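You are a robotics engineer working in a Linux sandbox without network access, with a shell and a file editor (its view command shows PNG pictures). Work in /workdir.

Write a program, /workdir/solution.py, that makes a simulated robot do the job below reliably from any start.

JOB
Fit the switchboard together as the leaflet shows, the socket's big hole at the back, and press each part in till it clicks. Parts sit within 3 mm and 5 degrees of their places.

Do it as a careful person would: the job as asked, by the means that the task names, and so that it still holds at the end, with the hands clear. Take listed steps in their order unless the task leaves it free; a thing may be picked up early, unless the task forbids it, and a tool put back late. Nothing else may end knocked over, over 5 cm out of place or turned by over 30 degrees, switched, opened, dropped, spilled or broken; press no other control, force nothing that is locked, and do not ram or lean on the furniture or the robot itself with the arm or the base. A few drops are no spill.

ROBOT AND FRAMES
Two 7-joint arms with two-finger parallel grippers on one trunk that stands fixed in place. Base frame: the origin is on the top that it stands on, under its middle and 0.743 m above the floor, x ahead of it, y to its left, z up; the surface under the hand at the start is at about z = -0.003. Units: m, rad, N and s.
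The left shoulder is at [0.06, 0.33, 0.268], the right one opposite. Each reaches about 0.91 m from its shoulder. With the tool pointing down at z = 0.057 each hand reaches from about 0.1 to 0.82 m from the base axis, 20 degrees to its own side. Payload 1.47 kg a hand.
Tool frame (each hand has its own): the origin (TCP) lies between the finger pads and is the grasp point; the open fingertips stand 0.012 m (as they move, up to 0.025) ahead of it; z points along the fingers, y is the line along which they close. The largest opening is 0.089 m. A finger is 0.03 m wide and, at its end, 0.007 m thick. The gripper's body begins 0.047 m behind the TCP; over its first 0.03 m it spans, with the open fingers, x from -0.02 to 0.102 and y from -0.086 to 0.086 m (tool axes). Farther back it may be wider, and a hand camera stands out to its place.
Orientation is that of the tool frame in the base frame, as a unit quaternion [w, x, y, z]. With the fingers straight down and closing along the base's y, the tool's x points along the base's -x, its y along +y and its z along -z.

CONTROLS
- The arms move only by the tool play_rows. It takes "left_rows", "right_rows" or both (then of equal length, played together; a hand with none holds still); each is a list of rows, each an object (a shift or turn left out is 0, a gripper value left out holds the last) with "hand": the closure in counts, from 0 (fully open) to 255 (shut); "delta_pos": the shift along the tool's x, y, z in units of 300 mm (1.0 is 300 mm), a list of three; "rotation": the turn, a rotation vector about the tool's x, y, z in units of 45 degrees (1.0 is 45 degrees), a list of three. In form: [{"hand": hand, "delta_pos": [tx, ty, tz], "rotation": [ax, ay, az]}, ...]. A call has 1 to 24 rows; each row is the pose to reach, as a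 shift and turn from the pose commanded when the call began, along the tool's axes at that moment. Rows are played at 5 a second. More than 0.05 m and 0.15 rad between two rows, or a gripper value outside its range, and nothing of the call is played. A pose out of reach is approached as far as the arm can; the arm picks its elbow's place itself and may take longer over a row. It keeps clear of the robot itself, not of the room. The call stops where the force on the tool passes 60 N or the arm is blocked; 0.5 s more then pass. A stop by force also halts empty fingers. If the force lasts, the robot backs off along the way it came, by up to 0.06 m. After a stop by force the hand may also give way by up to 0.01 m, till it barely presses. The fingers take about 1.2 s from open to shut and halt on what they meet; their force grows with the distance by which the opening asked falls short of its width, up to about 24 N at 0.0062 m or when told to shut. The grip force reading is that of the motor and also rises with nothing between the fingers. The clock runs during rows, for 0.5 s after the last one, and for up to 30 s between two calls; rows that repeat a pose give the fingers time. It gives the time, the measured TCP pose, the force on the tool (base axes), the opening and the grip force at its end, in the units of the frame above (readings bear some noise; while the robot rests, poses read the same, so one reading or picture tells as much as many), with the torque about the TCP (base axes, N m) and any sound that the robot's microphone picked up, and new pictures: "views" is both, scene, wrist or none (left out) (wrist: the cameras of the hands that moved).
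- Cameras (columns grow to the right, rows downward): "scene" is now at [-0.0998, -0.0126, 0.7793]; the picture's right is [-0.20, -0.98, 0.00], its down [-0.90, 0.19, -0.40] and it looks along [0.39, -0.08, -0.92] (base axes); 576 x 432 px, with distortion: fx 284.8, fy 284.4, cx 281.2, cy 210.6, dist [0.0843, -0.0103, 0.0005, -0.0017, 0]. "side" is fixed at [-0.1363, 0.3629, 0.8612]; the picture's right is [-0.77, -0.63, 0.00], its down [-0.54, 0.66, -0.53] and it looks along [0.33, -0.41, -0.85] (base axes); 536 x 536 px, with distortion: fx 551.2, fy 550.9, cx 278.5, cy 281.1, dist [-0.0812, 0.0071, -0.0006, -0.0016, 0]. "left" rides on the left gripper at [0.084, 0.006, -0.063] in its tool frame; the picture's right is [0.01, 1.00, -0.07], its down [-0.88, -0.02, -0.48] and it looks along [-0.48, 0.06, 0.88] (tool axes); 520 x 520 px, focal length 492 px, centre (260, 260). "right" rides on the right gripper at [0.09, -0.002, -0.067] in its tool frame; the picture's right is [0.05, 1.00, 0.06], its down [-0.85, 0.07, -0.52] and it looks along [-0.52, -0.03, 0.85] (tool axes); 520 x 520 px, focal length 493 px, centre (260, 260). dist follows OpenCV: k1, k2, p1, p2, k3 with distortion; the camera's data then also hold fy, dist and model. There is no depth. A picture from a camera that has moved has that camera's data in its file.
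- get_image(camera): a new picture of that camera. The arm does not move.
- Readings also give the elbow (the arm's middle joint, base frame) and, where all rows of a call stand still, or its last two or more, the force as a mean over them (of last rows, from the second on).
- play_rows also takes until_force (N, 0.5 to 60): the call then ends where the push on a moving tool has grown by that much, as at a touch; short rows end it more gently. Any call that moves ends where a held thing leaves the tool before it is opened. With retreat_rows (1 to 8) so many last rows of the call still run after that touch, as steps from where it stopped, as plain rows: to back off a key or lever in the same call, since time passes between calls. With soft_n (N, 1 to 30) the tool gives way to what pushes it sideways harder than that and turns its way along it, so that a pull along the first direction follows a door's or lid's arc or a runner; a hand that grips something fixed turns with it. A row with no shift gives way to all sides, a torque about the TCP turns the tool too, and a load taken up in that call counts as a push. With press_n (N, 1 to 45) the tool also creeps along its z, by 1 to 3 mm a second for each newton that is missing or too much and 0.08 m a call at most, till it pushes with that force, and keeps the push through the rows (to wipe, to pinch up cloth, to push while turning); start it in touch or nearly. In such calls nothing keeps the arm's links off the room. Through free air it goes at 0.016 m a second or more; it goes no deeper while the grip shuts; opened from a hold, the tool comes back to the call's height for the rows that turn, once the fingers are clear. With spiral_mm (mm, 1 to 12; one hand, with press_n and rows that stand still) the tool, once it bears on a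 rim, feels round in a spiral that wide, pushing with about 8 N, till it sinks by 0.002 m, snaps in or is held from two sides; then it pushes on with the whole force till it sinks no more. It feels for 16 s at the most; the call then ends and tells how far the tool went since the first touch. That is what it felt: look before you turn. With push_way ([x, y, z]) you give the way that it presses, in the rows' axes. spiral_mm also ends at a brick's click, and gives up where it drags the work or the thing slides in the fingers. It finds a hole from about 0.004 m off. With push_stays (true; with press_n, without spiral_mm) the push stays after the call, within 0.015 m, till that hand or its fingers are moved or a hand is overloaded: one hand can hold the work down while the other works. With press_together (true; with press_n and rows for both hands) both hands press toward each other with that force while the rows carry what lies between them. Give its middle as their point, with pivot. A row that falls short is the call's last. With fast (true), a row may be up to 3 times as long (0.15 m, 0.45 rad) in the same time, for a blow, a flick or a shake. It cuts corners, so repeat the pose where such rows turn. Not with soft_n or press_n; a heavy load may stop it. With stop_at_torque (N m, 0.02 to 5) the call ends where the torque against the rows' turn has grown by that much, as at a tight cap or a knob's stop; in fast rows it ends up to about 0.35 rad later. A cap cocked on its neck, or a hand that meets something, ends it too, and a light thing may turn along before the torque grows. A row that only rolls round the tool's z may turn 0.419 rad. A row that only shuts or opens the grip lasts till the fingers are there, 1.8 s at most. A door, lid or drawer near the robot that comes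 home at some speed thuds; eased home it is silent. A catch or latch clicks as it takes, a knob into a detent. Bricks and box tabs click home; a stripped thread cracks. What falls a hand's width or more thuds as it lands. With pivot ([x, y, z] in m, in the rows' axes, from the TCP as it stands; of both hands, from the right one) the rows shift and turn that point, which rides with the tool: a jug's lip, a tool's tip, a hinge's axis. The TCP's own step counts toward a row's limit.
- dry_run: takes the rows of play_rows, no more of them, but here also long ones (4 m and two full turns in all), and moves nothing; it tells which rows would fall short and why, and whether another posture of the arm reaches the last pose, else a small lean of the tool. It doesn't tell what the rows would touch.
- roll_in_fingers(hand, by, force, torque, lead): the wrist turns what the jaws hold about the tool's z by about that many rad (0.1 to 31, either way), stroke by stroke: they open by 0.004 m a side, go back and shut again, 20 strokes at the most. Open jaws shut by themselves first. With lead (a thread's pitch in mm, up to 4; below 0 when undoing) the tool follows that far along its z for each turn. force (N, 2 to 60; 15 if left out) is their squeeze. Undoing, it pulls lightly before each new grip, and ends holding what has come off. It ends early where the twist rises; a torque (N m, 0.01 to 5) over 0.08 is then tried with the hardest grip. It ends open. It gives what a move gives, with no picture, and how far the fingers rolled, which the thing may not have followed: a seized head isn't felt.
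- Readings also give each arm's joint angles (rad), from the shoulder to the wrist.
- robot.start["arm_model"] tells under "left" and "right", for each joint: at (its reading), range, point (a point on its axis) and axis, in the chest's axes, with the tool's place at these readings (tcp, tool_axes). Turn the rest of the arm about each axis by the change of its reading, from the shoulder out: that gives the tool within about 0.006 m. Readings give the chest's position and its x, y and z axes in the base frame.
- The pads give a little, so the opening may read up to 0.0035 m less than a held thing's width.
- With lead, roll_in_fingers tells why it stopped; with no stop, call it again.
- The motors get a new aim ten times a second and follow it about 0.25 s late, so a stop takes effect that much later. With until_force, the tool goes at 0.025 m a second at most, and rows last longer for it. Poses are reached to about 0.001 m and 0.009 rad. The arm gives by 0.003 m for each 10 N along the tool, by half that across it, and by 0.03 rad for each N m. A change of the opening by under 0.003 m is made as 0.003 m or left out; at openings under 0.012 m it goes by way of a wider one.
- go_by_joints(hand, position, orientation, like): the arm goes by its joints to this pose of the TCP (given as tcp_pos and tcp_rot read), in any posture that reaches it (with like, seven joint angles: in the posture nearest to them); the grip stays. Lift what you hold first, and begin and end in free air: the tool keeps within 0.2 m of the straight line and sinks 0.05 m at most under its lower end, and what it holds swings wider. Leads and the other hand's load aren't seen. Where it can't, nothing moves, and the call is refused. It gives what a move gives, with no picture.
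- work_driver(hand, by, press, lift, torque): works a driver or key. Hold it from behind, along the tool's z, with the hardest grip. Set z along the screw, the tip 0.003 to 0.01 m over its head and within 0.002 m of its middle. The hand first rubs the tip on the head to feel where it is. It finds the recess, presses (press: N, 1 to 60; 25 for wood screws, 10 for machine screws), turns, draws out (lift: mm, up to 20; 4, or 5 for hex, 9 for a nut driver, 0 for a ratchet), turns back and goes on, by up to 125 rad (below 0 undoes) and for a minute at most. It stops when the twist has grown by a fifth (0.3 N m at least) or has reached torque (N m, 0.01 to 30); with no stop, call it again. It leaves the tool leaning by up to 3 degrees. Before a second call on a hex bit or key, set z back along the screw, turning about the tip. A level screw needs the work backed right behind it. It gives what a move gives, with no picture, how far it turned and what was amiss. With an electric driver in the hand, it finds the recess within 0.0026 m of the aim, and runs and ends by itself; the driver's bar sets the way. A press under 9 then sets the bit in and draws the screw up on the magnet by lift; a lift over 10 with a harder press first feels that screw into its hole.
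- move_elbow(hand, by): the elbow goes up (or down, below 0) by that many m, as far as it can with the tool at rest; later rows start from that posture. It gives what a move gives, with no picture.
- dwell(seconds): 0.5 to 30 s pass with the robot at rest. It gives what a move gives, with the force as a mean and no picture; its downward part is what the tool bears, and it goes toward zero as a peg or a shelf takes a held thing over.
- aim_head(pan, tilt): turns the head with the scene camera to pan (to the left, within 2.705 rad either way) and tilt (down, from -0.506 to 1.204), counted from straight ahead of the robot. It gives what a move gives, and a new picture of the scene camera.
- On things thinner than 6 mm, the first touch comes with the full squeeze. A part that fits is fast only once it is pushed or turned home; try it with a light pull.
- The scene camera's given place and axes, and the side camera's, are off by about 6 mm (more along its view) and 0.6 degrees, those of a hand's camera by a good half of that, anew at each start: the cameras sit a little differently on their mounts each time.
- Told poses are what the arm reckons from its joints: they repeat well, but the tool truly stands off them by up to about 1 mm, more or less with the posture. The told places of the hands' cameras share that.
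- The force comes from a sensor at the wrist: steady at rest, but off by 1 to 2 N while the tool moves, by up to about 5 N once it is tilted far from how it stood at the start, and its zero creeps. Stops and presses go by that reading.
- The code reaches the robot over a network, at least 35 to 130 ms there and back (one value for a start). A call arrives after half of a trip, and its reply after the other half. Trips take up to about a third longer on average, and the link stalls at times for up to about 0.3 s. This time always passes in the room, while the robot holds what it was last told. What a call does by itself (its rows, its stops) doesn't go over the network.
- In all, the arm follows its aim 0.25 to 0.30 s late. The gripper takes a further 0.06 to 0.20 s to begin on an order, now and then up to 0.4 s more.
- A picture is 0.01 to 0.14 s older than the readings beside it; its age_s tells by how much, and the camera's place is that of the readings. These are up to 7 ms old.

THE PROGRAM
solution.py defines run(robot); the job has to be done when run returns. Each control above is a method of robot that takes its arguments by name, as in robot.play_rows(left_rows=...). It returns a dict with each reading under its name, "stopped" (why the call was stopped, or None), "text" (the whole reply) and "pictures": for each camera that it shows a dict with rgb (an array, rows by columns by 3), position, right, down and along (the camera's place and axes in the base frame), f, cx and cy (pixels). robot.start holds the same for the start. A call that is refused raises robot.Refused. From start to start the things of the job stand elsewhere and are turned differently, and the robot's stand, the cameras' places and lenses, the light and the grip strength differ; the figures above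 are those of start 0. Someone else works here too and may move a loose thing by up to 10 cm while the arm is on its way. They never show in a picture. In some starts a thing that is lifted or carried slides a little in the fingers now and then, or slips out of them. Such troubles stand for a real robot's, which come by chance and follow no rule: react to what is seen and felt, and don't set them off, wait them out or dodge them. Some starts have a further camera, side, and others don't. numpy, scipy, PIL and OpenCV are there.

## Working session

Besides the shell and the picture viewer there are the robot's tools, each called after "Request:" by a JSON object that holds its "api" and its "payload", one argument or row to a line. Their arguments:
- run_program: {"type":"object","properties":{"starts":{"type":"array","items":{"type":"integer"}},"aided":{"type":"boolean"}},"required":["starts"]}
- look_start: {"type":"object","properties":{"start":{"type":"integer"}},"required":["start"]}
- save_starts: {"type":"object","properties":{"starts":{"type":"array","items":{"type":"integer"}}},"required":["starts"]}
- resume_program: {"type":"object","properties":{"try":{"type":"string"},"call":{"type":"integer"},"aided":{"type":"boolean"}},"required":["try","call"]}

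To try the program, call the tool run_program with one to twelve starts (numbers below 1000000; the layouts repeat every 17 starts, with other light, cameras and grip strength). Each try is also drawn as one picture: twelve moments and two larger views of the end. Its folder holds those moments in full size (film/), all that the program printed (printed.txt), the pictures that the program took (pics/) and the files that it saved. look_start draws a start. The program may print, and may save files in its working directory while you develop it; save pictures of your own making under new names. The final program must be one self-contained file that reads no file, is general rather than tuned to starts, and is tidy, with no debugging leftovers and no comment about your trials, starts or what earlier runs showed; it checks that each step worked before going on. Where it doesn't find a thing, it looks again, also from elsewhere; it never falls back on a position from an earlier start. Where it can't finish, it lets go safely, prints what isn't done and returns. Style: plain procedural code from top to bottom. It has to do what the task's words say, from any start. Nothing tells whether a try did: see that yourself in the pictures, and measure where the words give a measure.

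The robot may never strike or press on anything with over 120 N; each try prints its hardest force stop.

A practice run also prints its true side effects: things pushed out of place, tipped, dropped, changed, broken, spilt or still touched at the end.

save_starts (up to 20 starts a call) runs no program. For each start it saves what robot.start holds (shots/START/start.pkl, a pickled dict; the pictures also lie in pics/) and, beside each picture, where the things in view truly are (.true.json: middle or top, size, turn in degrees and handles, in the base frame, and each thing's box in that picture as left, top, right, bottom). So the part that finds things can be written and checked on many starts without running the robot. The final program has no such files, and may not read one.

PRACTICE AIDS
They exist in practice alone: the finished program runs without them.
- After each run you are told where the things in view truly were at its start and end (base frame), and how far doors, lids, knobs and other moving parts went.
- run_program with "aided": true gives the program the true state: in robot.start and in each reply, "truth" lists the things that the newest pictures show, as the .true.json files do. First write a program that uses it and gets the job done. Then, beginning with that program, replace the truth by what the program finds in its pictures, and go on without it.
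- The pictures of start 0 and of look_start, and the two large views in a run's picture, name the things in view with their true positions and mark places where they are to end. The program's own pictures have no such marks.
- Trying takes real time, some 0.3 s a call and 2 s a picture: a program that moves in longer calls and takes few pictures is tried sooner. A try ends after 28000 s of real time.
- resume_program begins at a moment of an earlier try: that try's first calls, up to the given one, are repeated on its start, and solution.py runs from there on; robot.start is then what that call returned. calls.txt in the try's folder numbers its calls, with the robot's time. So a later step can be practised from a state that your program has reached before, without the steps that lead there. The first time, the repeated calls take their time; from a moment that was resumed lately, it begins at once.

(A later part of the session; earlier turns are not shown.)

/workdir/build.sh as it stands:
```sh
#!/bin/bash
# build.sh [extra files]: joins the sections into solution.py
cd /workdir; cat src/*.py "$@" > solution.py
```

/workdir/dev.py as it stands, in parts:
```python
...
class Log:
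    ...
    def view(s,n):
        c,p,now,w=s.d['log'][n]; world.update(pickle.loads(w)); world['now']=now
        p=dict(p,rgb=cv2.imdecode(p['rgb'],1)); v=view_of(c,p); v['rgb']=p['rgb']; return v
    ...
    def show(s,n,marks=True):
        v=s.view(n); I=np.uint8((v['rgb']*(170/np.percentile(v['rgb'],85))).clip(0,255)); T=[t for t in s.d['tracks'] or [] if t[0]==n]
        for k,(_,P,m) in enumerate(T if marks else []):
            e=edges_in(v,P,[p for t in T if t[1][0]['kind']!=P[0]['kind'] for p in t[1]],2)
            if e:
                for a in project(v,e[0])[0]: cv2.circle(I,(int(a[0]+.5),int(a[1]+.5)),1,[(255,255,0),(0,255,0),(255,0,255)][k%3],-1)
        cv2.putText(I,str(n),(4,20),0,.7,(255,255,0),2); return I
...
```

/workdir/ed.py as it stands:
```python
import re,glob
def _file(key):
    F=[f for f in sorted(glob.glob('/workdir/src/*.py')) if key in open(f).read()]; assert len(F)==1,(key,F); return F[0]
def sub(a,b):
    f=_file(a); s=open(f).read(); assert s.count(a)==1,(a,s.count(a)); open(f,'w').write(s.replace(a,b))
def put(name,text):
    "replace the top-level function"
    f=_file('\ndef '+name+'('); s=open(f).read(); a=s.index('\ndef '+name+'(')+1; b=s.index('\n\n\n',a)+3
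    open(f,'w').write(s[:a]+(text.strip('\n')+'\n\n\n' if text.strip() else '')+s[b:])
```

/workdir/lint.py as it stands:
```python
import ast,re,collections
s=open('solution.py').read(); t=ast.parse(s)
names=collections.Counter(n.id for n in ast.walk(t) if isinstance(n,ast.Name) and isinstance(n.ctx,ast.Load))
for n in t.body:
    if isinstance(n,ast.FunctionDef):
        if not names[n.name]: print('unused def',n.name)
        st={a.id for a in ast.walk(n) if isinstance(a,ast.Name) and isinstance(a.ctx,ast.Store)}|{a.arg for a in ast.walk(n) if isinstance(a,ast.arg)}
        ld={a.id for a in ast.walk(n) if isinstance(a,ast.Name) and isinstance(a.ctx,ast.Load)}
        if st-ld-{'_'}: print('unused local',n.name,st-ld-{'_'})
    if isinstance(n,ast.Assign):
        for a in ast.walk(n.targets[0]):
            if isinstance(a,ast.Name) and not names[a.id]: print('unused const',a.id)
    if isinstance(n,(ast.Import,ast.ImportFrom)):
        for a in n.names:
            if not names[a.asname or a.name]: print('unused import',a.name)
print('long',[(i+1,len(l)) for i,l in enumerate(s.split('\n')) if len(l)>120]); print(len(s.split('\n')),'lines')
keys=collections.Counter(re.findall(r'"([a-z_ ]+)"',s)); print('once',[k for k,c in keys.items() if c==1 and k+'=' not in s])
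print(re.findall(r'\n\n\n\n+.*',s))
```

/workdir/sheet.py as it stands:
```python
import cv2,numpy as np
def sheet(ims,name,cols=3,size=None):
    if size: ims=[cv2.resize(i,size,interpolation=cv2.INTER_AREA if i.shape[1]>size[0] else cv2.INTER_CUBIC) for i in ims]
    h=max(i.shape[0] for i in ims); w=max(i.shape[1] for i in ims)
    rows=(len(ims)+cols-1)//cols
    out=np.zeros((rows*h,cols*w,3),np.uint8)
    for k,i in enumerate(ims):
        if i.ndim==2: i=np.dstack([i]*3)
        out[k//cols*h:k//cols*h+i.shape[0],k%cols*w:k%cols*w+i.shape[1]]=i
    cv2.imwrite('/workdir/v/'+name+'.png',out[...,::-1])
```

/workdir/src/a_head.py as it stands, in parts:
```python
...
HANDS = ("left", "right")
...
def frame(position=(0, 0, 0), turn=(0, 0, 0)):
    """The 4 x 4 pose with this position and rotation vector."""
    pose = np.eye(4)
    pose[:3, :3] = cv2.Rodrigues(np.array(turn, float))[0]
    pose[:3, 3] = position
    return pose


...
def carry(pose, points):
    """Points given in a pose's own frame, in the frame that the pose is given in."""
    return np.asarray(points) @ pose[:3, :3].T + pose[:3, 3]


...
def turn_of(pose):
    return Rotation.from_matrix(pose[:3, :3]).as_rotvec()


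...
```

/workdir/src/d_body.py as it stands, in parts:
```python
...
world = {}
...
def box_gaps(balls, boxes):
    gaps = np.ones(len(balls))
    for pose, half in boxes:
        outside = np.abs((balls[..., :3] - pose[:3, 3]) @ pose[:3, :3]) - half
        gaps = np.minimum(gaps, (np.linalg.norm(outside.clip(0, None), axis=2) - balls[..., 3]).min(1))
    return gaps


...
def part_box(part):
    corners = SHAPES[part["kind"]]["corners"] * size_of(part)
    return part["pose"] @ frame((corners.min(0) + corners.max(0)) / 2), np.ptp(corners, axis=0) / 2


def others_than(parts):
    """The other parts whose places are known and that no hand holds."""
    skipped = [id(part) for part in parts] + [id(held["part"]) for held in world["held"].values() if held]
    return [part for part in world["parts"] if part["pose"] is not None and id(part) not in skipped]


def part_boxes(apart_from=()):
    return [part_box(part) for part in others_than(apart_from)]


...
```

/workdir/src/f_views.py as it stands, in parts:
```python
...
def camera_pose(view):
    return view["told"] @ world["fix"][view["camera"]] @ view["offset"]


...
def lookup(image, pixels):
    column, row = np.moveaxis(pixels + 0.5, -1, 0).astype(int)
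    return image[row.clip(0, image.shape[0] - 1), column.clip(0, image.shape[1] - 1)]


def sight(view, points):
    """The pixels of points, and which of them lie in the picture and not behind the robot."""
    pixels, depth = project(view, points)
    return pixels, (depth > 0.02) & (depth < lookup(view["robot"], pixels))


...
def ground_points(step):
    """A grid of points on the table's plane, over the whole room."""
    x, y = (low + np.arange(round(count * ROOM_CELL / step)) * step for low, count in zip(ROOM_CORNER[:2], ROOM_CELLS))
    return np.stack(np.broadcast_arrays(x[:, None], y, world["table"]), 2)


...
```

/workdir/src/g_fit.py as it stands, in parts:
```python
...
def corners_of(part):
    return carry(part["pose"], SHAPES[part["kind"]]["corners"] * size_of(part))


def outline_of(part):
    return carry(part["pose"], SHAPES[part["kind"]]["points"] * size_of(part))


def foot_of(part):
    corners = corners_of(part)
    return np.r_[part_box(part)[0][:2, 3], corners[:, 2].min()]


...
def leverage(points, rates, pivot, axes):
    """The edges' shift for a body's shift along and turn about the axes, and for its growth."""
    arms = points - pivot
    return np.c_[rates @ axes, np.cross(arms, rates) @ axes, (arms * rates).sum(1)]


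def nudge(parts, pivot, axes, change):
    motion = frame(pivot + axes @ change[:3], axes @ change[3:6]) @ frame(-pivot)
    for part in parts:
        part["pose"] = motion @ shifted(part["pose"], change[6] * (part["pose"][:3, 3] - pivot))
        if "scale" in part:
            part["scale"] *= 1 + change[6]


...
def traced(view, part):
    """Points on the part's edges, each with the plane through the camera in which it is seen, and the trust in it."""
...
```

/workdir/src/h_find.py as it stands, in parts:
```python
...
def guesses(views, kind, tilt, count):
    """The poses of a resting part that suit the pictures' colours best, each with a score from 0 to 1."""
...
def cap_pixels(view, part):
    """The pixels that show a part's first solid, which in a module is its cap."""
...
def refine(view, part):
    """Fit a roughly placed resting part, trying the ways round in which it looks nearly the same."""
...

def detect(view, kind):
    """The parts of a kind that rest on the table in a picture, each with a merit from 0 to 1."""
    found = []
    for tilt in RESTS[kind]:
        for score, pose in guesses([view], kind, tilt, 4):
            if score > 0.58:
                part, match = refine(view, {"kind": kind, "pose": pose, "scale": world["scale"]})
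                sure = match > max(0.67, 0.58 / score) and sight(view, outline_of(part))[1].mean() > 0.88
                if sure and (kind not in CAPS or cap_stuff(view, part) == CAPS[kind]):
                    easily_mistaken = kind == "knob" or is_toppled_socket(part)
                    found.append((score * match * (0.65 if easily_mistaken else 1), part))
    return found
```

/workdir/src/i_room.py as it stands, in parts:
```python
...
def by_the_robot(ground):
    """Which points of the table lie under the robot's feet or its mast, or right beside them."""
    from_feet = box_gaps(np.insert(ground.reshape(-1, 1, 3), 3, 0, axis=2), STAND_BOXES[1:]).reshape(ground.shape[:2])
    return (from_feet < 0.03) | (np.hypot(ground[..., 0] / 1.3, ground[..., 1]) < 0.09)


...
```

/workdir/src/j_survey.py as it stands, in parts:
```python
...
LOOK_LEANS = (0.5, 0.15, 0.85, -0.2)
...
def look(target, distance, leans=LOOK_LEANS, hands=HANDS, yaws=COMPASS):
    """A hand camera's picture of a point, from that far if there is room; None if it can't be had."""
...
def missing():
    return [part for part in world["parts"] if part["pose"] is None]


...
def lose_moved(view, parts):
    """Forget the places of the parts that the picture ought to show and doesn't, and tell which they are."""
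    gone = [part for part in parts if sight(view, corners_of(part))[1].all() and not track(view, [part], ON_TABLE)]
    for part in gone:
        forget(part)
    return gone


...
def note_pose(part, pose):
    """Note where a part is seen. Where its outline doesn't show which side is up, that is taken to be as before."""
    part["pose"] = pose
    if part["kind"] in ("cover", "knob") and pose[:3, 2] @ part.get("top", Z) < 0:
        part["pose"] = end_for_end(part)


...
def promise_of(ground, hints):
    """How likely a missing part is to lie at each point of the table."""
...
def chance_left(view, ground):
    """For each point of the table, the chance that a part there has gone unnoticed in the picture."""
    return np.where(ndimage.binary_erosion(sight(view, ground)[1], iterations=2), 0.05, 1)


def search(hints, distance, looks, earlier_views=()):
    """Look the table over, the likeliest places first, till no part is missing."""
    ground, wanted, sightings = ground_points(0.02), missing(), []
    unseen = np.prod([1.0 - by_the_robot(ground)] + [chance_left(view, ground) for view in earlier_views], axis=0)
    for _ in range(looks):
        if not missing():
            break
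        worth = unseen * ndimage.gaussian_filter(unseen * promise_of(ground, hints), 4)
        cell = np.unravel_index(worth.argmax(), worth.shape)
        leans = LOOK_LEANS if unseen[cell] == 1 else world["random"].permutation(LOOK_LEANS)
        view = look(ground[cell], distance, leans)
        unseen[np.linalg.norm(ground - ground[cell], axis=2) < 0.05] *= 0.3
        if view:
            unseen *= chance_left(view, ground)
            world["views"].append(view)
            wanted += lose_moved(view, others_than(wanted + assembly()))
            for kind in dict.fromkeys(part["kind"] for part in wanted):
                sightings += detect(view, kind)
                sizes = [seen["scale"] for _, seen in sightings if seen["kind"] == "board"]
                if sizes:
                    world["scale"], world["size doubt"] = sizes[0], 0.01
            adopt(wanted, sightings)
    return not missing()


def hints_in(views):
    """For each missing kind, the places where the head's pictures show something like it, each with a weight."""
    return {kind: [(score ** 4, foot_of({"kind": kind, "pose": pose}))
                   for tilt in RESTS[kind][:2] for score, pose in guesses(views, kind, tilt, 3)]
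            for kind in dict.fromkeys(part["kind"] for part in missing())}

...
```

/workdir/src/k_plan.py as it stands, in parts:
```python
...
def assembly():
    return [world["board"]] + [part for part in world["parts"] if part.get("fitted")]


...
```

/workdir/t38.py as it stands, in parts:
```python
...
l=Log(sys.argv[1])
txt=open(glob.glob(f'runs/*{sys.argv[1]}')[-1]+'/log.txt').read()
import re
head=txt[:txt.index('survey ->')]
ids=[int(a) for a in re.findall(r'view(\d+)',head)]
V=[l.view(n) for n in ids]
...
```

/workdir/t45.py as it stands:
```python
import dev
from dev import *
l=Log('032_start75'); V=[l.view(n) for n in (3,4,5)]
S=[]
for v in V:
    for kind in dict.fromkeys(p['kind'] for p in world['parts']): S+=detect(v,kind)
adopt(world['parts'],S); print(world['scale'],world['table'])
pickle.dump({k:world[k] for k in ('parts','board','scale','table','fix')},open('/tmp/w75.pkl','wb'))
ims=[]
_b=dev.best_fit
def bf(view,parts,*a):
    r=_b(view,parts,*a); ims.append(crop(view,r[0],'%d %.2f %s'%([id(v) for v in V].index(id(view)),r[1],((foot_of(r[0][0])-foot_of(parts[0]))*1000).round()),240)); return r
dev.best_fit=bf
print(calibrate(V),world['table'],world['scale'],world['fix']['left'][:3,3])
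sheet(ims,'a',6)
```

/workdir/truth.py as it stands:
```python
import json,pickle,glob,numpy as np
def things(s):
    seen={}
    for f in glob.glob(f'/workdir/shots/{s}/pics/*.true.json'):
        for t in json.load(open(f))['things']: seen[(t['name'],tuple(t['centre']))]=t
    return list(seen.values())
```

View /workdir/v/a.png

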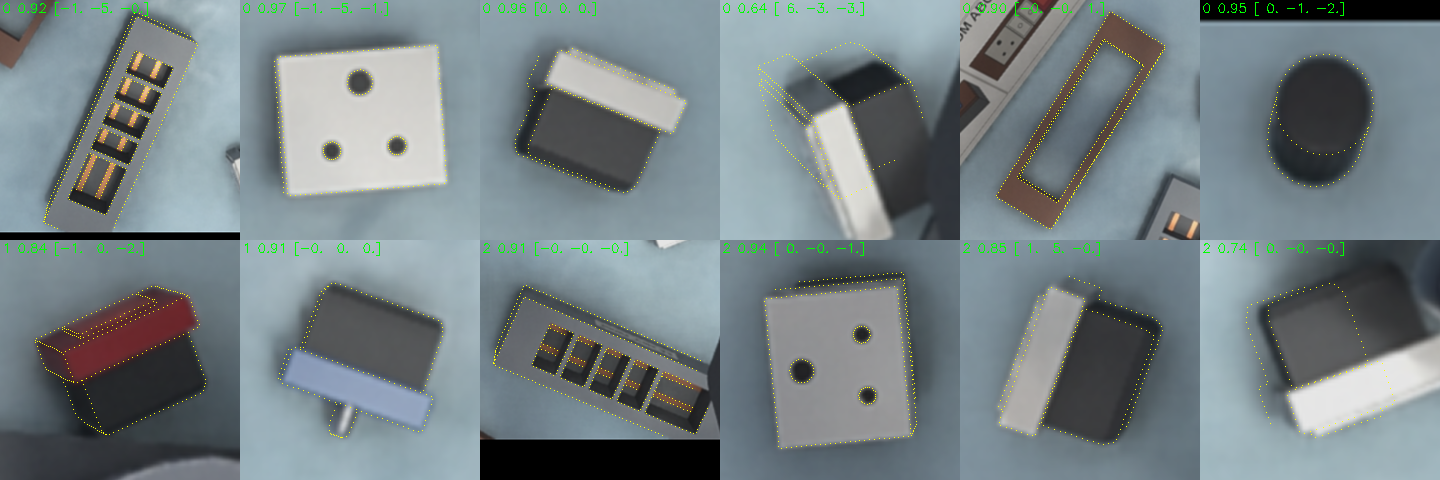

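```bash
cd /workdir && python - <<'E'
from ed import *
put('calibrate','''
def solved(gram):
    """The solution and the leftover sum of squares of linear equations, given by the products of their columns."""
    solution = np.linalg.solve(gram[:-1, :-1], gram[:-1, -1])
    return solution, gram[-1, -1] - solution @ gram[:-1, -1]


def drop_discordant(prior, grams):
    """Take out, one by one, the sets of equations that are at odds with the rest."""
    while grams:
        total = sum(grams.values(), prior)
        worst = min(grams, key=lambda key: solved(total - grams[key])[1])
        world["dbg"].append((worst, round(solved(total)[1] - solved(total - grams[worst])[1])))
        if solved(total)[1] - solved(total - grams[worst])[1] < 50:
            return
        del grams[worst]


def calibrate(views):
    """Fit the table's height, the parts' size and places and the hand cameras' mounts to the pictures together.

    Tells for each picture whether it shows a part in agreement with the others."""
    parts = others_than([])
    traces = {(v, p): traced(view, part) for v, view in enumerate(views) for p, part in enumerate(parts)
              if sight(view, corners_of(part))[1].mean() > 0.6}
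    settings = [world["fix"][hand] for hand in HANDS] + [view["offset"] for view in views]
    doubt = np.r_[0.01, 0.06, np.tile(np.repeat([0.004, 0.007], 3), 2),
                  np.tile(np.repeat([0.0004, 0.001], 3), len(views)), np.full(3 * len(parts), 0.05)]
    for _ in range(4):
        state = np.r_[world["table"] + 0.004, world["scale"] - 1,
                      np.ravel([(pose[:3, 3], turn_of(pose)) for pose in settings]), np.zeros(3 * len(parts))]
        rows = np.c_[np.diag(1 / doubt), -state / doubt]
        prior, grams = rows.T @ rows, {}
        for v, p in filter(traces.get, traces):
            local, planes, trust = traces[v, p]
            camera, points = camera_pose(views[v]), carry(parts[p]["pose"], local * world["scale"])
            rates = planes @ camera[:3, :3].T
            of_part = leverage(points, rates, foot_of(parts[p]), np.eye(3))
            of_camera = -leverage(points, rates, camera[:3, 3], camera[:3, :3])[:, :6]
            columns = np.r_[0, 1, 2 + 6 * HANDS.index(views[v]["camera"]) + np.arange(6), 14 + 6 * v + np.arange(6),
                            14 + 6 * len(views) + 3 * p + np.arange(3)]
            rows = np.zeros((len(points), len(prior)))
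            rows[:, columns] = np.c_[of_part[:, [2, 6]], of_camera, of_camera, of_part[:, [0, 1, 5]]]
            rows[:, -1] = (rates * (camera[:3, 3] - points)).sum(1)
            grams[v, p] = rows.T * trust / 4 @ rows
        drop_discordant(prior, grams)
        (rise, growth), shifts, moves = np.split(solved(sum(grams.values(), prior))[0], [2, 14 + 6 * len(views)])
        for pose, shift in zip(settings, shifts.reshape(-1, 2, 3)):
            pose[:] = pose @ frame(*shift)
        for part, (x, y, turn) in zip(parts, moves.reshape(-1, 3)):
            nudge([part], foot_of(part), np.eye(3), np.array([x, y, rise, 0, 0, turn, growth]))
        world["table"] += rise
        world["scale"] *= 1 + growth
    return [any((v, p) in grams for p in range(len(parts))) for v in range(len(views))]
''')
E
sed -i 's/^dev.best_fit=bf/dev.best_fit=bf; world["dbg"]=[]/; s/^sheet/print(world["dbg"]); sheet/' t45.py
cat > t39.py <<'E'
import dev
from dev import *
import re
if sys.argv[1]=='nobay': dev.BAY_BY_BAY=[np.eye(4)]; sys.argv.pop(1)
_d=dev.drop_discordant
def dd(*a): world['dbg']=[]; _d(*a)
dev.drop_discordant=dd
for run in sys.argv[1:]:
  for d in sorted(glob.glob(f'runs/{run}*')):
    l=Log(d.split('/')[1]); txt=open(d+'/log.txt').read(); head=txt[:txt.index('survey ->')]
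    C=list(re.finditer(r'calibrate \d+ [-+]* ?table (.*)',head))
    if len(C)<2: continue
    ids=[int(a) for a in re.findall(r'view(\d+)',head[:C[1].start()])]
    V=[l.view(n) for n in ids]; l.view(ids[-1]); t=time.time(); ok=calibrate(V)
    now=np.r_[world['table']*1000, world['scale']*100, world['fix']['left'][:3, 3] * 1000, world['fix']['right'][:3, 3] * 1000]; was=np.array(re.findall(r'-?\d+\.\d*',C[1].group(1)),float)*[1000,100,1,1,1,1,1,1]
    print(d[5:],'%.0fs change %.1f' % (time.time()-t,np.abs(now-was).max()),''.join('-+'[a] for a in ok),world['dbg'], now.round(1) if np.abs(now-was).max()>0.5 else '')
E
export OMP_NUM_THREADS=1; python t45.py; python t39.py nobay 030_start53; (python t39.py 030 031_start6 > /tmp/a.txt &  python t39.py 032 031_start7 > /tmp/b.txt; wait); cat /tmp/a.txt /tmp/b.txt | cut -c1-200
```

```text
1.0348665558338235 -0.004
[True, True, True] 0.006516112280404351 1.006522258406668 [-0.0018  0.0048  0.0019]
[((0, 3), 361), ((0, 6), 13), ((0, 3), 361), ((0, 6), 13), ((0, 3), 361), ((0, 6), 13), ((0, 3), 361), ((0, 6), 13)]
030_start53 3s change 6.6 +++++++-+ [((7, 0), 1127), ((2, 6), 20)] [-5.5 98.9 -1.9 -4.3 -1.2 -0.4  1.1 -0.8]
030_start52 12s change 0.1 ++-+++++++++ [((5, 6), 26)] 
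030_start53 9s change 7.2 +++++++++ [((2, 6), 19)] [-6.1 98.9 -1.9 -4.6 -0.6 -0.6  0.9 -0.4]
030_start54 10s change 0.0 +++++++++ [((7, 0), 25)] 
030_start55 11s change 0.0 ++++++++++ [((4, 0), 19)] 
030_start56 10s change 0.0 ++++++++++ [((6, 0), 21)] 
030_start57 11s change 0.0 +++++++++ [((6, 0), 20)] 
030_start58 10s change 0.1 +++++++++++ [((10, 0), 19)] 
030_start59 11s change 0.0 +++++++++ [((2, 6), 26)] 
030_start60 11s change 0.0 +++++++++++ [((7, 0), 22)] 
030_start61 11s change 0.0 ++++++++++ [((9, 0), 24)] 
030_start62 11s change 0.0 +++++++--+ [((0, 0), 18)] 
030_start63 13s change 0.0 ++++++++++ [((7, 0), 17)] 
031_start62 11s change 0.0 ++++++++++ [((2, 6), 18)] 
031_start64 10s change 0.1 ++---++++++++++ [((11, 0), 18)] 
031_start65 11s change 0.0 +++++++++ [((0, 1), 31)] 
031_start66 10s change 0.1 +++++++++ [((6, 0), 20)] 
031_start67 12s change 0.0 ++++++++++ [((4, 0), 19)] 
031_start68 10s change 0.0 ++++++++++ [((4, 0), 24)] 
031_start69 11s change 0.1 +++++++++ [((3, 0), 22)] 
032_start73 10s change 0.1 +++++++++ [((3, 0), 23)] 
032_start74 12s change 0.1 +++++++++++ [((5, 0), 26)] 
032_start75 11s change 24.1 +++++-+-++ [((7, 0), 744), ((0, 3), 575), ((6, 0), 22)] [ -2.4 105.   -2.6  -1.2  -8.3  -2.   -2.1   2.3]
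032_start76 10s change 0.0 +++++++++ [((3, 0), 19)] 
032_start77 10s change 0.1 +++-+-++++++++ [((9, 0), 24)] 
032_start78 11s change 0.1 ++++++++++ [((6, 0), 21)] 
032_start79 15s change 0.1 ++-+-+-+-+-+-+++++++++++++ [((23, 0), 24)] 
032_start80 10s change 0.0 ++++++++++ [((3, 6), 19)] 
032_start81 6s change 0.0 ++++++++ [((4, 0), 20)] 
032_start82 11s change 0.0 ++-++++++++ [((5, 0), 16)] 
032_start83 10s change 0.3 ++++++++++ [((3, 1), 141), ((1, 0), 19)] 
032_start84 10s change 0.1 +++++++++ [((2, 1), 26)] 
031_start70 10s change 0.0 +++++++++ [((6, 0), 21)] 
031_start71 12s change 0.0 +--++++-++++++++ [((15, 0), 21)] 
031_start72 12s change 0.0 +++++++++ [((3, 0), 20)] 
```

```bash
cd /workdir && python - <<'E'
from ed import *
sub('''        world["dbg"].append((worst, round(solved(total)[1] - solved(total - grams[worst])[1])))
''','')
sub("grams[worst])[1] < 50","grams[worst])[1] < 70")
sub("doubt = np.r_[0.01, 0.06,","doubt = np.r_[0.005, 0.06,")
E
sed -n '1,/search -> F/p' runs/032_start79/log.txt | sed 's/  */ /g; s/, 0.[0-9]*, \[[34]\].*) -> / /' | cut -c1-250 | sed -n '3,8p;34,35p'; echo; sed -n '/fit_part(socket/,/fit_part(pilot/p' runs/032_start76/log.txt | grep -v "search\|look_in_seat\|find_board\|board [0-9]\|look(\|pick_up(\|bear\|height_in\|push_in\|press_home\|fit_part ->" | sed 's/  */ /g; s/next_move.*-> //; s/stopped in row.*on the to//' | cut -c1-130 | head -90
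```

```text
[14 29] look([ 0.28 -0.19 -0.004] view3
[14 29] adopt boa:[ 0.23 -0.189]/0.79/0 soc:[ 0.215 -0.363]/0.78/0 swi:[ 0.35 -0.179]/0.89/82 swi:None pil:[0.223 0.019]/0.85/82 dim:None cov:None kno:[ 0.274 -0.326]/0.59/0
[17 40] look([ 0.4 0.17 -0.004] view4
[17 40] adopt boa:[ 0.23 -0.189]/0.79/0 soc:[ 0.215 -0.363]/0.78/0 swi:[ 0.35 -0.179]/0.89/82 swi:[0.373 0.203]/0.87/82 pil:[0.223 0.019]/0.85/82 dim:[0.441 0.177]/0.86/82 cov:None kno:[ 0.274 -0.326]/0.59/0
[25 62] look([-0.08 -0.49 -0.004] view5
[25 62] adopt boa:[ 0.23 -0.189]/0.79/0 soc:[ 0.215 -0.363]/0.78/0 swi:[ 0.35 -0.179]/0.89/82 swi:[0.373 0.203]/0.87/82 pil:[0.223 0.019]/0.85/82 dim:[0.441 0.177]/0.86/82 cov:None kno:[ 0.274 -0.326]/0.59/0
[81 221] adopt boa:[ 0.23 -0.189]/0.79/0 soc:[ 0.221 -0.362]/0.85/0 swi:[0.372 0.206]/0.95/82 swi:[ 0.35 -0.179]/0.89/82 pil:[0.221 0.019]/0.96/82 dim:[0.441 0.18 ]/0.92/82 cov:None kno:[ 0.272 -0.323]/0.63/0
[81 221] search -> False

[45 110] fit_part(socket)
[48 113] track v12 switch 1 m0.87 mm [ 0.6 0.3 -0. ] deg [0. 0. 0.3] 
[48 113] adopt soc:[ 0.031 -0.094]/0.75/0
[48 113] move(left n1 w41 lean -28/-28 to [0.162 0.015])
[57 134] track v13 socket 1 m0.95 mm [-0.2 -0.5 0.1] deg [0. 0. 0.1] 
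[59 138] SHORT row 11 (row 11: the arm would meet the robot's body; short by 0.005 m and 0.0 rad)
[59 138] lower(left, [ 0.0283 -0.0952 0.0341]) -> 0.0132
[60 140] pick_up -> False
[68 150] adopt soc:None swi:[0.237 0.111]/0.90/82 swi:None pil:[0.321 0.204]/0.77/82 dim:[0.15 0.209]/0.76/82 cov:None kno:None
[71 159] adopt soc:None swi:[0.237 0.111]/0.90/82 swi:[ 0.115 -0.219]/0.89/82 pil:[0.321 0.204]/0.77/82 dim:[0.15 0.209]/0.76/82 c
[74 169] adopt soc:None swi:[0.237 0.111]/0.90/82 swi:[ 0.115 -0.219]/0.89/82 pil:[0.321 0.204]/0.77/82 dim:[0.15 0.209]/0.76/82 c
[77 177] adopt soc:[ 0.03 -0.094]/0.82/0 swi:[0.237 0.111]/0.90/82 swi:[ 0.115 -0.219]/0.89/82 pil:[0.321 0.204]/0.77/82 dim:[0.15
[77 177] move(right n1 w41 lean -28/-28 to [0.163 0.015])
[89 206] track v19 socket 1 m0.96 mm [-1.3 0.4 -0.4] deg [0. 0. 0.1] 
[91 210] SHORT row 12 (row 12: the arm would meet the robot's body; short by 0.006 m and 0.0 rad)
[91 210] lower(right, [ 0.0281 -0.0951 0.0337]) -> 0.0115
[92 211] pick_up -> False
[101 224] adopt soc:None swi:[0.237 0.111]/0.89/82 swi:None pil:None dim:[0.15 0.21]/0.90/82 cov:None kno:None
[104 233] adopt soc:[ 0.032 -0.094]/0.89/0 swi:[ 0.116 -0.218]/0.91/82 swi:[0.237 0.111]/0.89/82 pil:None dim:[0.15 0.21]/0.90/82 
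[107 242] adopt soc:[ 0.032 -0.094]/0.89/0 swi:[ 0.116 -0.218]/0.91/82 swi:[0.237 0.111]/0.89/82 pil:None dim:[0.15 0.21]/0.90/82 
[110 250] adopt soc:[ 0.032 -0.094]/0.89/0 swi:[ 0.116 -0.218]/0.91/82 swi:[0.237 0.111]/0.89/82 pil:[0.321 0.204]/0.83/82 dim:[0.
[110 250] move(left n1 w41 lean 28/28 to [0.163 0.015])
[119 274] track v25 socket 1 m0.90 mm [ 0.1 -1.1 0.1] deg [0. 0. 0.] 
[121 279] lower(left, [ 0.0277 -0.0957 0.034 ]) -> 0.0032
[123 282] pick_up -> True
[123 282] insert(left, [0.1627 0.015 0.0041])
[125 284] REFUSED go_by_joints it found no way there; nothing moved
[129 288] track v26 socket 1 m0.95 mm [ 0.1 0.5 -0.1] deg [ 0.3 -0.4 0.6] 
[131 294] ! play_rows {'until_force': 5}  [0.1646, 0.0187, 0.0531] [0.6, 0.9, 0.4] 0.041 
[131 294] lower(left, [0.1644 0.0194 0.0496]) -> 0.0035
[131 294] feel_in(left, [0.1644 0.0194 0.0496], socket) -> 0.0035
[133 297] insert -> True
[136 302] track v27 socket 1 m0.89 mm [-0.7 -0.2 -2.1] deg [ 0.1 -0.2 0.4] 
[139 309] ! play_rows {'until_force': 5} o [0.1622, 0.0135, 0.0618] [0.0, 0.8, 0.9] 0.0166 
[139 309] lower(left, [0.1619 0.0146 0.057 ], 5, 0.0020) -> 0.0048
[142 316] ! play_rows {} snap [0.1623, 0.0157, 0.06] [8.0, -0.4, 30.9] 0.0176 
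[147 324] track v28 socket 1 m0.92 mm [-0.2 0.1 0.1] deg [0.2 0. 0.1] 
[147 324] fit_part(switch)
[151 330] track v29 knob 1 m0.95 mm [-0.4 -0.4 -0. ] deg [ 0. 0. -0.] 
[151 330] adopt swi:[ 0.115 -0.219]/0.85/82
[151 330] move(left n2 w41 lean -28/-28 to [ 0.23 -0.1 ])
[155 337] track v30 switch 1 m0.80 mm [ 0.1 -0.7 0.6] deg [-0. -0. -0.1] 
[157 340] SHORT row 5 (row 5: the arm would meet the robot's body; short by 0.003 m and 0.0 rad)
[157 340] lower(left, [ 0.1149 -0.2187 0.0214]) -> 0.0289
[158 341] pick_up -> False
[165 352] adopt swi:[0.236 0.11 ]/0.85/82 swi:None pil:[0.32 0.203]/0.86/82 dim:[0.15 0.209]/0.79/82 cov:None kno:None
[168 358] adopt swi:[0.236 0.11 ]/0.85/82 swi:None pil:[0.32 0.203]/0.86/82 dim:[0.15 0.209]/0.79/82 cov:[ 0.328 -0.103]/0.84/0 kn
[171 364] adopt swi:[0.236 0.11 ]/0.85/82 swi:[ 0.115 -0.218]/0.77/82 pil:[0.32 0.203]/0.86/82 dim:[0.15 0.209]/0.79/82 cov:[ 0.32
[171 364] move(right n2 w41 lean -28/55 to [0.25 0.12])
[180 384] track v35 switch 1 m0.10 mm [-1.7 1.6 -0. ] deg [ 0. -0. -1.] FAIL
[180 384] pick_up -> False
[187 395] track v37 pilot light 1 m0.94 mm [ 0.3 0.8 -0. ] deg [-0. 0. 0.1] 
[187 395] track v37 dimmer 1 m0.82 mm [ 0.1 0.9 -0. ] deg [-0. 0. 0.] 
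[187 395] adopt swi:[0.235 0.186]/0.93/82
[187 395] move(right n2 w41 lean -28/55 to [0.25 0.12])
[191 403] track v38 switch 1 m0.90 mm [-0.2 0.6 0.1] deg [-0. 0. 0.1] 
[193 408] lower(right, [0.2378 0.2053 0.0241]) -> 0.0004
[195 411] pick_up -> True
[195 411] set_down(right, [ 0.25 0.12 -0.0085])
[199 418] track v39 switch 1 m0.90 mm [-0.8 -0. 0.1] deg [-0.1 -0.5 -0. ] 
[201 422] lower(right, [0.2598 0.1037 0.0292], 4) -> 0.0008
[203 425] set_down -> True
[207 430] track v40 dimmer 1 m0.85 mm [ 0.6 -0.5 -0. ] deg [-0. 0. -0.1] 
[207 430] adopt swi:[0.25 0.12]/0.75/0
[207 430] move(left n1 w41 lean 41/41 to [ 0.152 -0.02 ])
[216 448] track v41 switch 1 m0.92 mm [ 0.7 -0.3 -0.1] deg [0. 0. 0.] 
[218 452] lower(left, [0.2583 0.1045 0.0316]) -> -0.0003
[220 455] pick_up -> True
[220 455] insert(left, [ 0.1524 -0.0201 0.0044])
[224 459] track v42 switch 1 m0.66 mm [-0.6 -0.2 -3. ] deg [ 0. -5.1 -0.2] 
[226 466] ! play_rows {'until_force': 5}  [0.1465, -0.0394, 0.0575] [0.2, -1.5, 1.1] 0.041 
[226 466] lower(left, [ 0.1468 -0.0383 0.0412]) -> 0.0163
[227 469] ! play_rows {'until_force': 20}  [0.1464, -0.0395, 0.0524] [-0.4, 0.3, 1.5] 0.041 
[227 469] lower(left, [ 0.1468 -0.0383 0.0412], 20, 0.0010) -> 0.0112
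[227 469] feel_in(left, [ 0.1468 -0.0383 0.0412], switch) -> 0.0112
[229 472] insert -> True
[234 481] track v43 switch 1 m0.94 mm [-1. 0. -1.4] deg [ 0.4 2.9 -0.1] 
[237 488] ! play_rows {'until_force': 5} o [0.1536, -0.018, 0.0758] [0.1, 0.4, 0.6] 0.0166 
[237 488] lower(left, [ 0.1532 -0.0173 0.0632], 5, 0.0020) -> 0.0126
[239 494] ! play_rows {} snap [0.1503, -0.0127, 0.0658] [0.1, -1.1, 21.6] 0.0122 
[244 502] track v44 switch 1 m0.93 mm [-0. 0.1 -0.5] deg [ 0.6 -0.1 0.2] 
[244 502] fit_part(switch)
[248 508] track v45 knob 1 m0.93 mm [-0.1 -0.5 -0. ] deg [0. 0. 0.1] 
[248 508] adopt swi:[ 0.115 -0.219]/0.87/82
[248 508] move(left n2 w41 lean 28/28 to [ 0.23 -0.1 ])
[252 514] track v46 switch 1 m0.85 mm [ 0.2 -0. 0.1] deg [-0. -0. -0.2] 
[254 517] SHORT row 5 (row 5: the arm would meet the robot's body; short by 0.003 m and 0.0 rad)
[254 517] lower(left, [ 0.1157 -0.219 0.021 ]) -> 0.0291
[255 518] pick_up -> False
[262 527] adopt swi:[ 0.115 -0.219]/0.81/82 pil:None dim:None cov:None kno:[ 0.184 -0.259]/0.59/0
```

```bash
cd /workdir && cat > t46.py <<'E'
from dev import *
l=Log('032_start79'); ims=[]
P=np.array([0.377,-0.004,0])
for n in range(3,23):
    v=l.view(n); truth={'kind':'cover','pose':frame([0.377,-0.004,-0.003],np.radians(88)*Z)}
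    vis=sight(v,outline_of(truth))[1].mean()
    if vis<0.3: continue
    G=guesses([v],'cover',0*Z,4); out=[]
    for s,pose in G:
        if np.linalg.norm(pose[:3,3]-P)<0.08:
            part,m=refine(v,{'kind':'cover','pose':pose,'scale':world['scale']}); out.append('score %.2f match %.2f'%(s,m))
    print(n,'vis %.2f'%vis,out, np.median(lookup(v['tint'],cap_pixels(v,truth)),axis=0)); ims.append(cv2.resize(l.show(n,False),(300,300)))
S=[l.view(n) for n in range(3)]; l.view(4)
print([(round(s,2),p[:2,3].round(2)) for s,p in guesses(S,'cover',0*Z,3)])
ims.append(cv2.resize(l.show(2,False),(300,300)))
sheet(ims,'a',5)
E
OMP_NUM_THREADS=1 python t46.py; sed -n '1,/search -> T/p' runs/032_start79/log.txt | grep -o "look(\[[^]]*" | tr -s ' ' | cut -c7-19 | tr '\n' ';'
```

```text
3 vis 0.60 ['score 0.78 match 0.90'] [-0.4299  0.7143 -0.0931]
4 vis 0.87 ['score 0.87 match 0.80', 'score 0.66 match 0.16'] [-0.3585  0.6403 -0.0753]
6 vis 0.75 ['score 0.81 match 0.98', 'score 0.72 match 0.15'] [-0.604   1.1509 -0.042 ]
10 vis 0.70 ['score 0.59 match 0.95', 'score 0.54 match 0.18'] [ 0.0486  0.3806 -0.0547]
16 vis 0.52 ['score 0.68 match 0.99', 'score 0.57 match 0.36'] [-0.6166  0.7071 -0.0628]
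19 vis 0.91 ['score 0.92 match 0.96'] [-0.5736  1.0423 -0.0464]
20 vis 1.00 ['score 0.95 match 0.98', 'score 0.69 match 0.18'] [-0.5899  1.0966 -0.0581]
21 vis 0.97 ['score 0.96 match 0.97', 'score 0.69 match 0.20'] [-0.5815  0.7785 -0.0607]
22 vis 1.00 ['score 0.93 match 0.94'] [-0.2507  0.6172 -0.064 ]
[(np.float64(0.75), array([ 0.38, -0.  ])), (np.float64(0.64), array([-0.1 , -0.61])), (np.float64(0.63), array([-0.12, -0.53]))]
 0.28 -0.19 -; 0.4 0.17 -0.;-0.08 -0.49 -; 0.18 0.05 -0;-0.06 -0.19 -; 0.18 -0.49 -;-0.16 -0.65 -; 0.5 -0.17 -0;-0.3 -0.29 -0; 0.44 -0.45 -;-0.14 0.07 -0; 0.02 -0.09 -; 0.2 -0.73 -0; 0.6 0.13 -0.; 0.24 0.33 -0; 0.02 0.09 -0; 0.28 -0.23 -; 0.22 0.03 -0; 0.44 0.17 -0;
```

View /workdir/v/a.png

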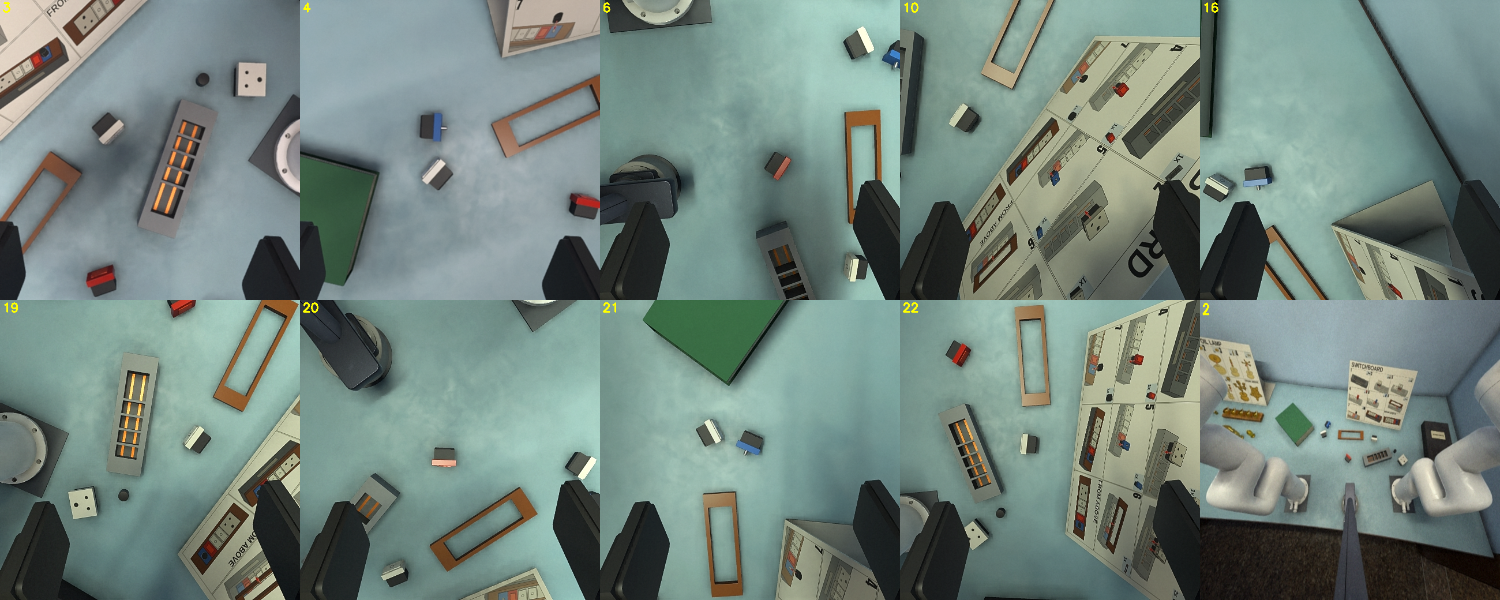

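```bash
cd /workdir && python - <<'E'
from ed import *
sub('''sight(view, outline_of(part))[1].mean() > 0.88
''','''share_shown(view, part) > 0.45
''')
sub('''def detect(view, kind):
    """The parts of a kind that rest on the table in a picture, each with a merit from 0 to 1."""''','''def share_shown(view, part):
    return sight(view, outline_of(part))[1].mean()


def detect(view, kind):
    """The resting parts of a kind that a picture shows, wholly or partly, each with a merit from 0 to 1."""''')
put('adopt','''
def taker_of(seen):
    """The missing part that a sighting may be of; None if there is none, or another part is known to lie there."""
    vacant = box_gaps(np.r_[part_box(seen)[0][:3, 3], 0.006][None, None], part_boxes()) > 0
    return next((part for part in missing() if vacant and part["kind"] == seen["kind"]), None)


def adopt(wanted, sightings):
    """Share out the best sightings among the wanted parts, no two in one place."""
    for part in wanted:
        part["pose"] = None
    for _, seen in sorted(sightings, key=lambda one: -one[0]):
        if taker_of(seen):
            note_pose(taker_of(seen), seen["pose"])
''')
put('search','''
def search(hints, distance, looks, earlier_views=()):
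    """Look the table over till no part is missing: at what was just glimpsed, or else at the likeliest place."""
    ground, wanted, sightings, found = ground_points(0.02), missing(), [], []
    unseen = np.prod([1.0 - by_the_robot(ground)] + [chance_left(view, ground) for view in earlier_views], axis=0)
    for _ in range(looks):
        if not missing():
            break
        worth = unseen * ndimage.gaussian_filter(unseen * promise_of(ground, hints), 4)
        for _, seen in found:
            if taker_of(seen):
                worth = -np.linalg.norm(ground - foot_of(seen), axis=2)
        cell = np.unravel_index(worth.argmax(), worth.shape)
        leans = LOOK_LEANS if unseen[cell] == 1 else world["random"].permutation(LOOK_LEANS)
        view, found = look(ground[cell], distance, leans), []
        unseen[np.linalg.norm(ground - ground[cell], axis=2) < 0.05] *= 0.3
        if view:
            unseen *= chance_left(view, ground)
            world["views"].append(view)
            wanted += lose_moved(view, others_than(wanted + assembly()))
            for kind in dict.fromkeys(part["kind"] for part in wanted):
                fresh = detect(view, kind)
                found += fresh
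                sightings += [(merit, seen) for merit, seen in fresh if share_shown(view, seen) > 0.88]
                sizes = [seen["scale"] for _, seen in sightings if seen["kind"] == "board"]
                if sizes:
                    world["scale"], world["size doubt"] = sizes[0], 0.01
            adopt(wanted, sightings)
    return not missing()
''')
E
./build.sh && python lint.py | head -3; ./build.sh dbg.py; python -c "import solution"; sed -n '205,216p' runs/032_start82/log.txt | cut -c1-150
```

```text
unused def run
long []
2014 lines
[268 519]     track v40 board 5 m0.91 mm [ 0.2 -1.4 -0.2] deg [0.  0.  0.1] 
[268 519]     track v40 dimmer 1 m0.87 mm [-1.4 -0.   0.1] deg [-2.6  0.6 -0.2] 
[268 519]     height_in_seat(view40, dimmer) -> 0.0074
[271 526]     ! play_rows {'until_force': 5} stopped in row 9 (left hand): the force on the too  [0.1744, -0.1349, 0.0684] [-0.5, -0.2, 0.1] 0.0155 
[271 526]     lower(left, [ 0.1746 -0.1339  0.0581], 5, 0.0020) -> 0.0103
[272 529]     bear 16 [-0.7 -0.   5.7] F [ 3. -2. 11.] gap 15.5  
[273 531]     bear 26 [-1.2 -0.2  4.9] F [ 1. -1. 24.] gap 16.0  
[274 533]     ! play_rows {} stopped in row 7 (left hand): the force on the too snap [0.1743, -0.1318, 0.0615] [-0.6, -0.2, 0.3] 0.0155 
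[274 533]     bear 35 [-2.1  0.1  0.4] F [ 0. -1.  0.] gap 15.5 * the force on the tool passed its limit at 60 N
[275 535]     bear 0 [ 0.6 -0.5  0.6] F [-0. -1.  1.] gap 15.5  
[276 536]     push_in(left, [ 0.1746 -0.1339  0.0611], 4) -> True
[279 539]     track v41 board 5 m0.90 mm [-0.3  1.  -0.1] deg [0. 0. 0.] 
```

```bash
cd /workdir && cat build.sh && ./build.sh dbg.py && python lint.py; wc -l solution.py; ls runs | tail -5; cat an.sh st.sh
```

```text
#!/bin/bash
# build.sh [extra files]: joins the sections into solution.py
cd /workdir; cat src/*.py "$@" > solution.py
unused import os
long [(2022, 121), (2028, 174), (2031, 130), (2043, 130), (2054, 312), (2055, 122), (2063, 160), (2073, 246), (2078, 222), (2081, 255), (2084, 167), (2089, 246), (2096, 175), (2105, 138)]
2106 lines
once ['copper', 'steel', 'brown', 'paper', '_tcp_pos', '_tcp_rot', 'down', 'along', '_joint angles', '_finger_gap', '_ft_force', 'nearest', 'heard', 'snap', 'click', 'go_by_joints', 'delta_pos', 'rotation', 'out of reach', 'text', 'cx', 'cy', 'dist', 'constant', 'dwell', 'get_image', 'aim_head']
[]
2105 solution.py
032_start80
032_start81
032_start82
032_start83
032_start84
#!/bin/bash
# an.sh NNN : anomalies per try
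for d in runs/$1_start*; do echo "== $d $(tail -1 $d/log.txt) refused $(grep -c REFUSED $d/log.txt)"; grep "insert -> F\|press_home -> F\|pick_up -> F\|set_down -> F\|drag(\|SHORT\|held thing\|its limit\|Traceback\|follow_board\|work_at\|blocked\|thud" $d/log.txt | sed 's/  */ /g; s/play_rows//; s/stopped in row//; s/until_force/uf/; s/(.*-> False/ F/; s/-> False/F/' | cut -c1-${2:-60} | head -${3:-14} | tr '\n' ';'; echo; done
for d in runs/$1_start*; do echo == $d $(tail -1 $d/printed.txt | cut -c1-50); grep "TOSS\|stray_cloud\|fish_out ->\|Error\|fit_part(\|insert ->\|press_home -> F\|drag ->\|find_askew(\|pick_up -> F\|set_down ->\|find_board -> N" $d/log.txt | grep "^\[\|Error" | sed 's/  */ /g; s/^\[\([0-9]*\) [0-9]*\]/\1/; s/fit_part/#/; s/ -> /:/; s/True/T/; s/False/F/; s/stray_cloud/askew/; s/TOSS.*/TOSS/' | tr '\n' ';' | cut -c1-${2:-900}; echo; done
```

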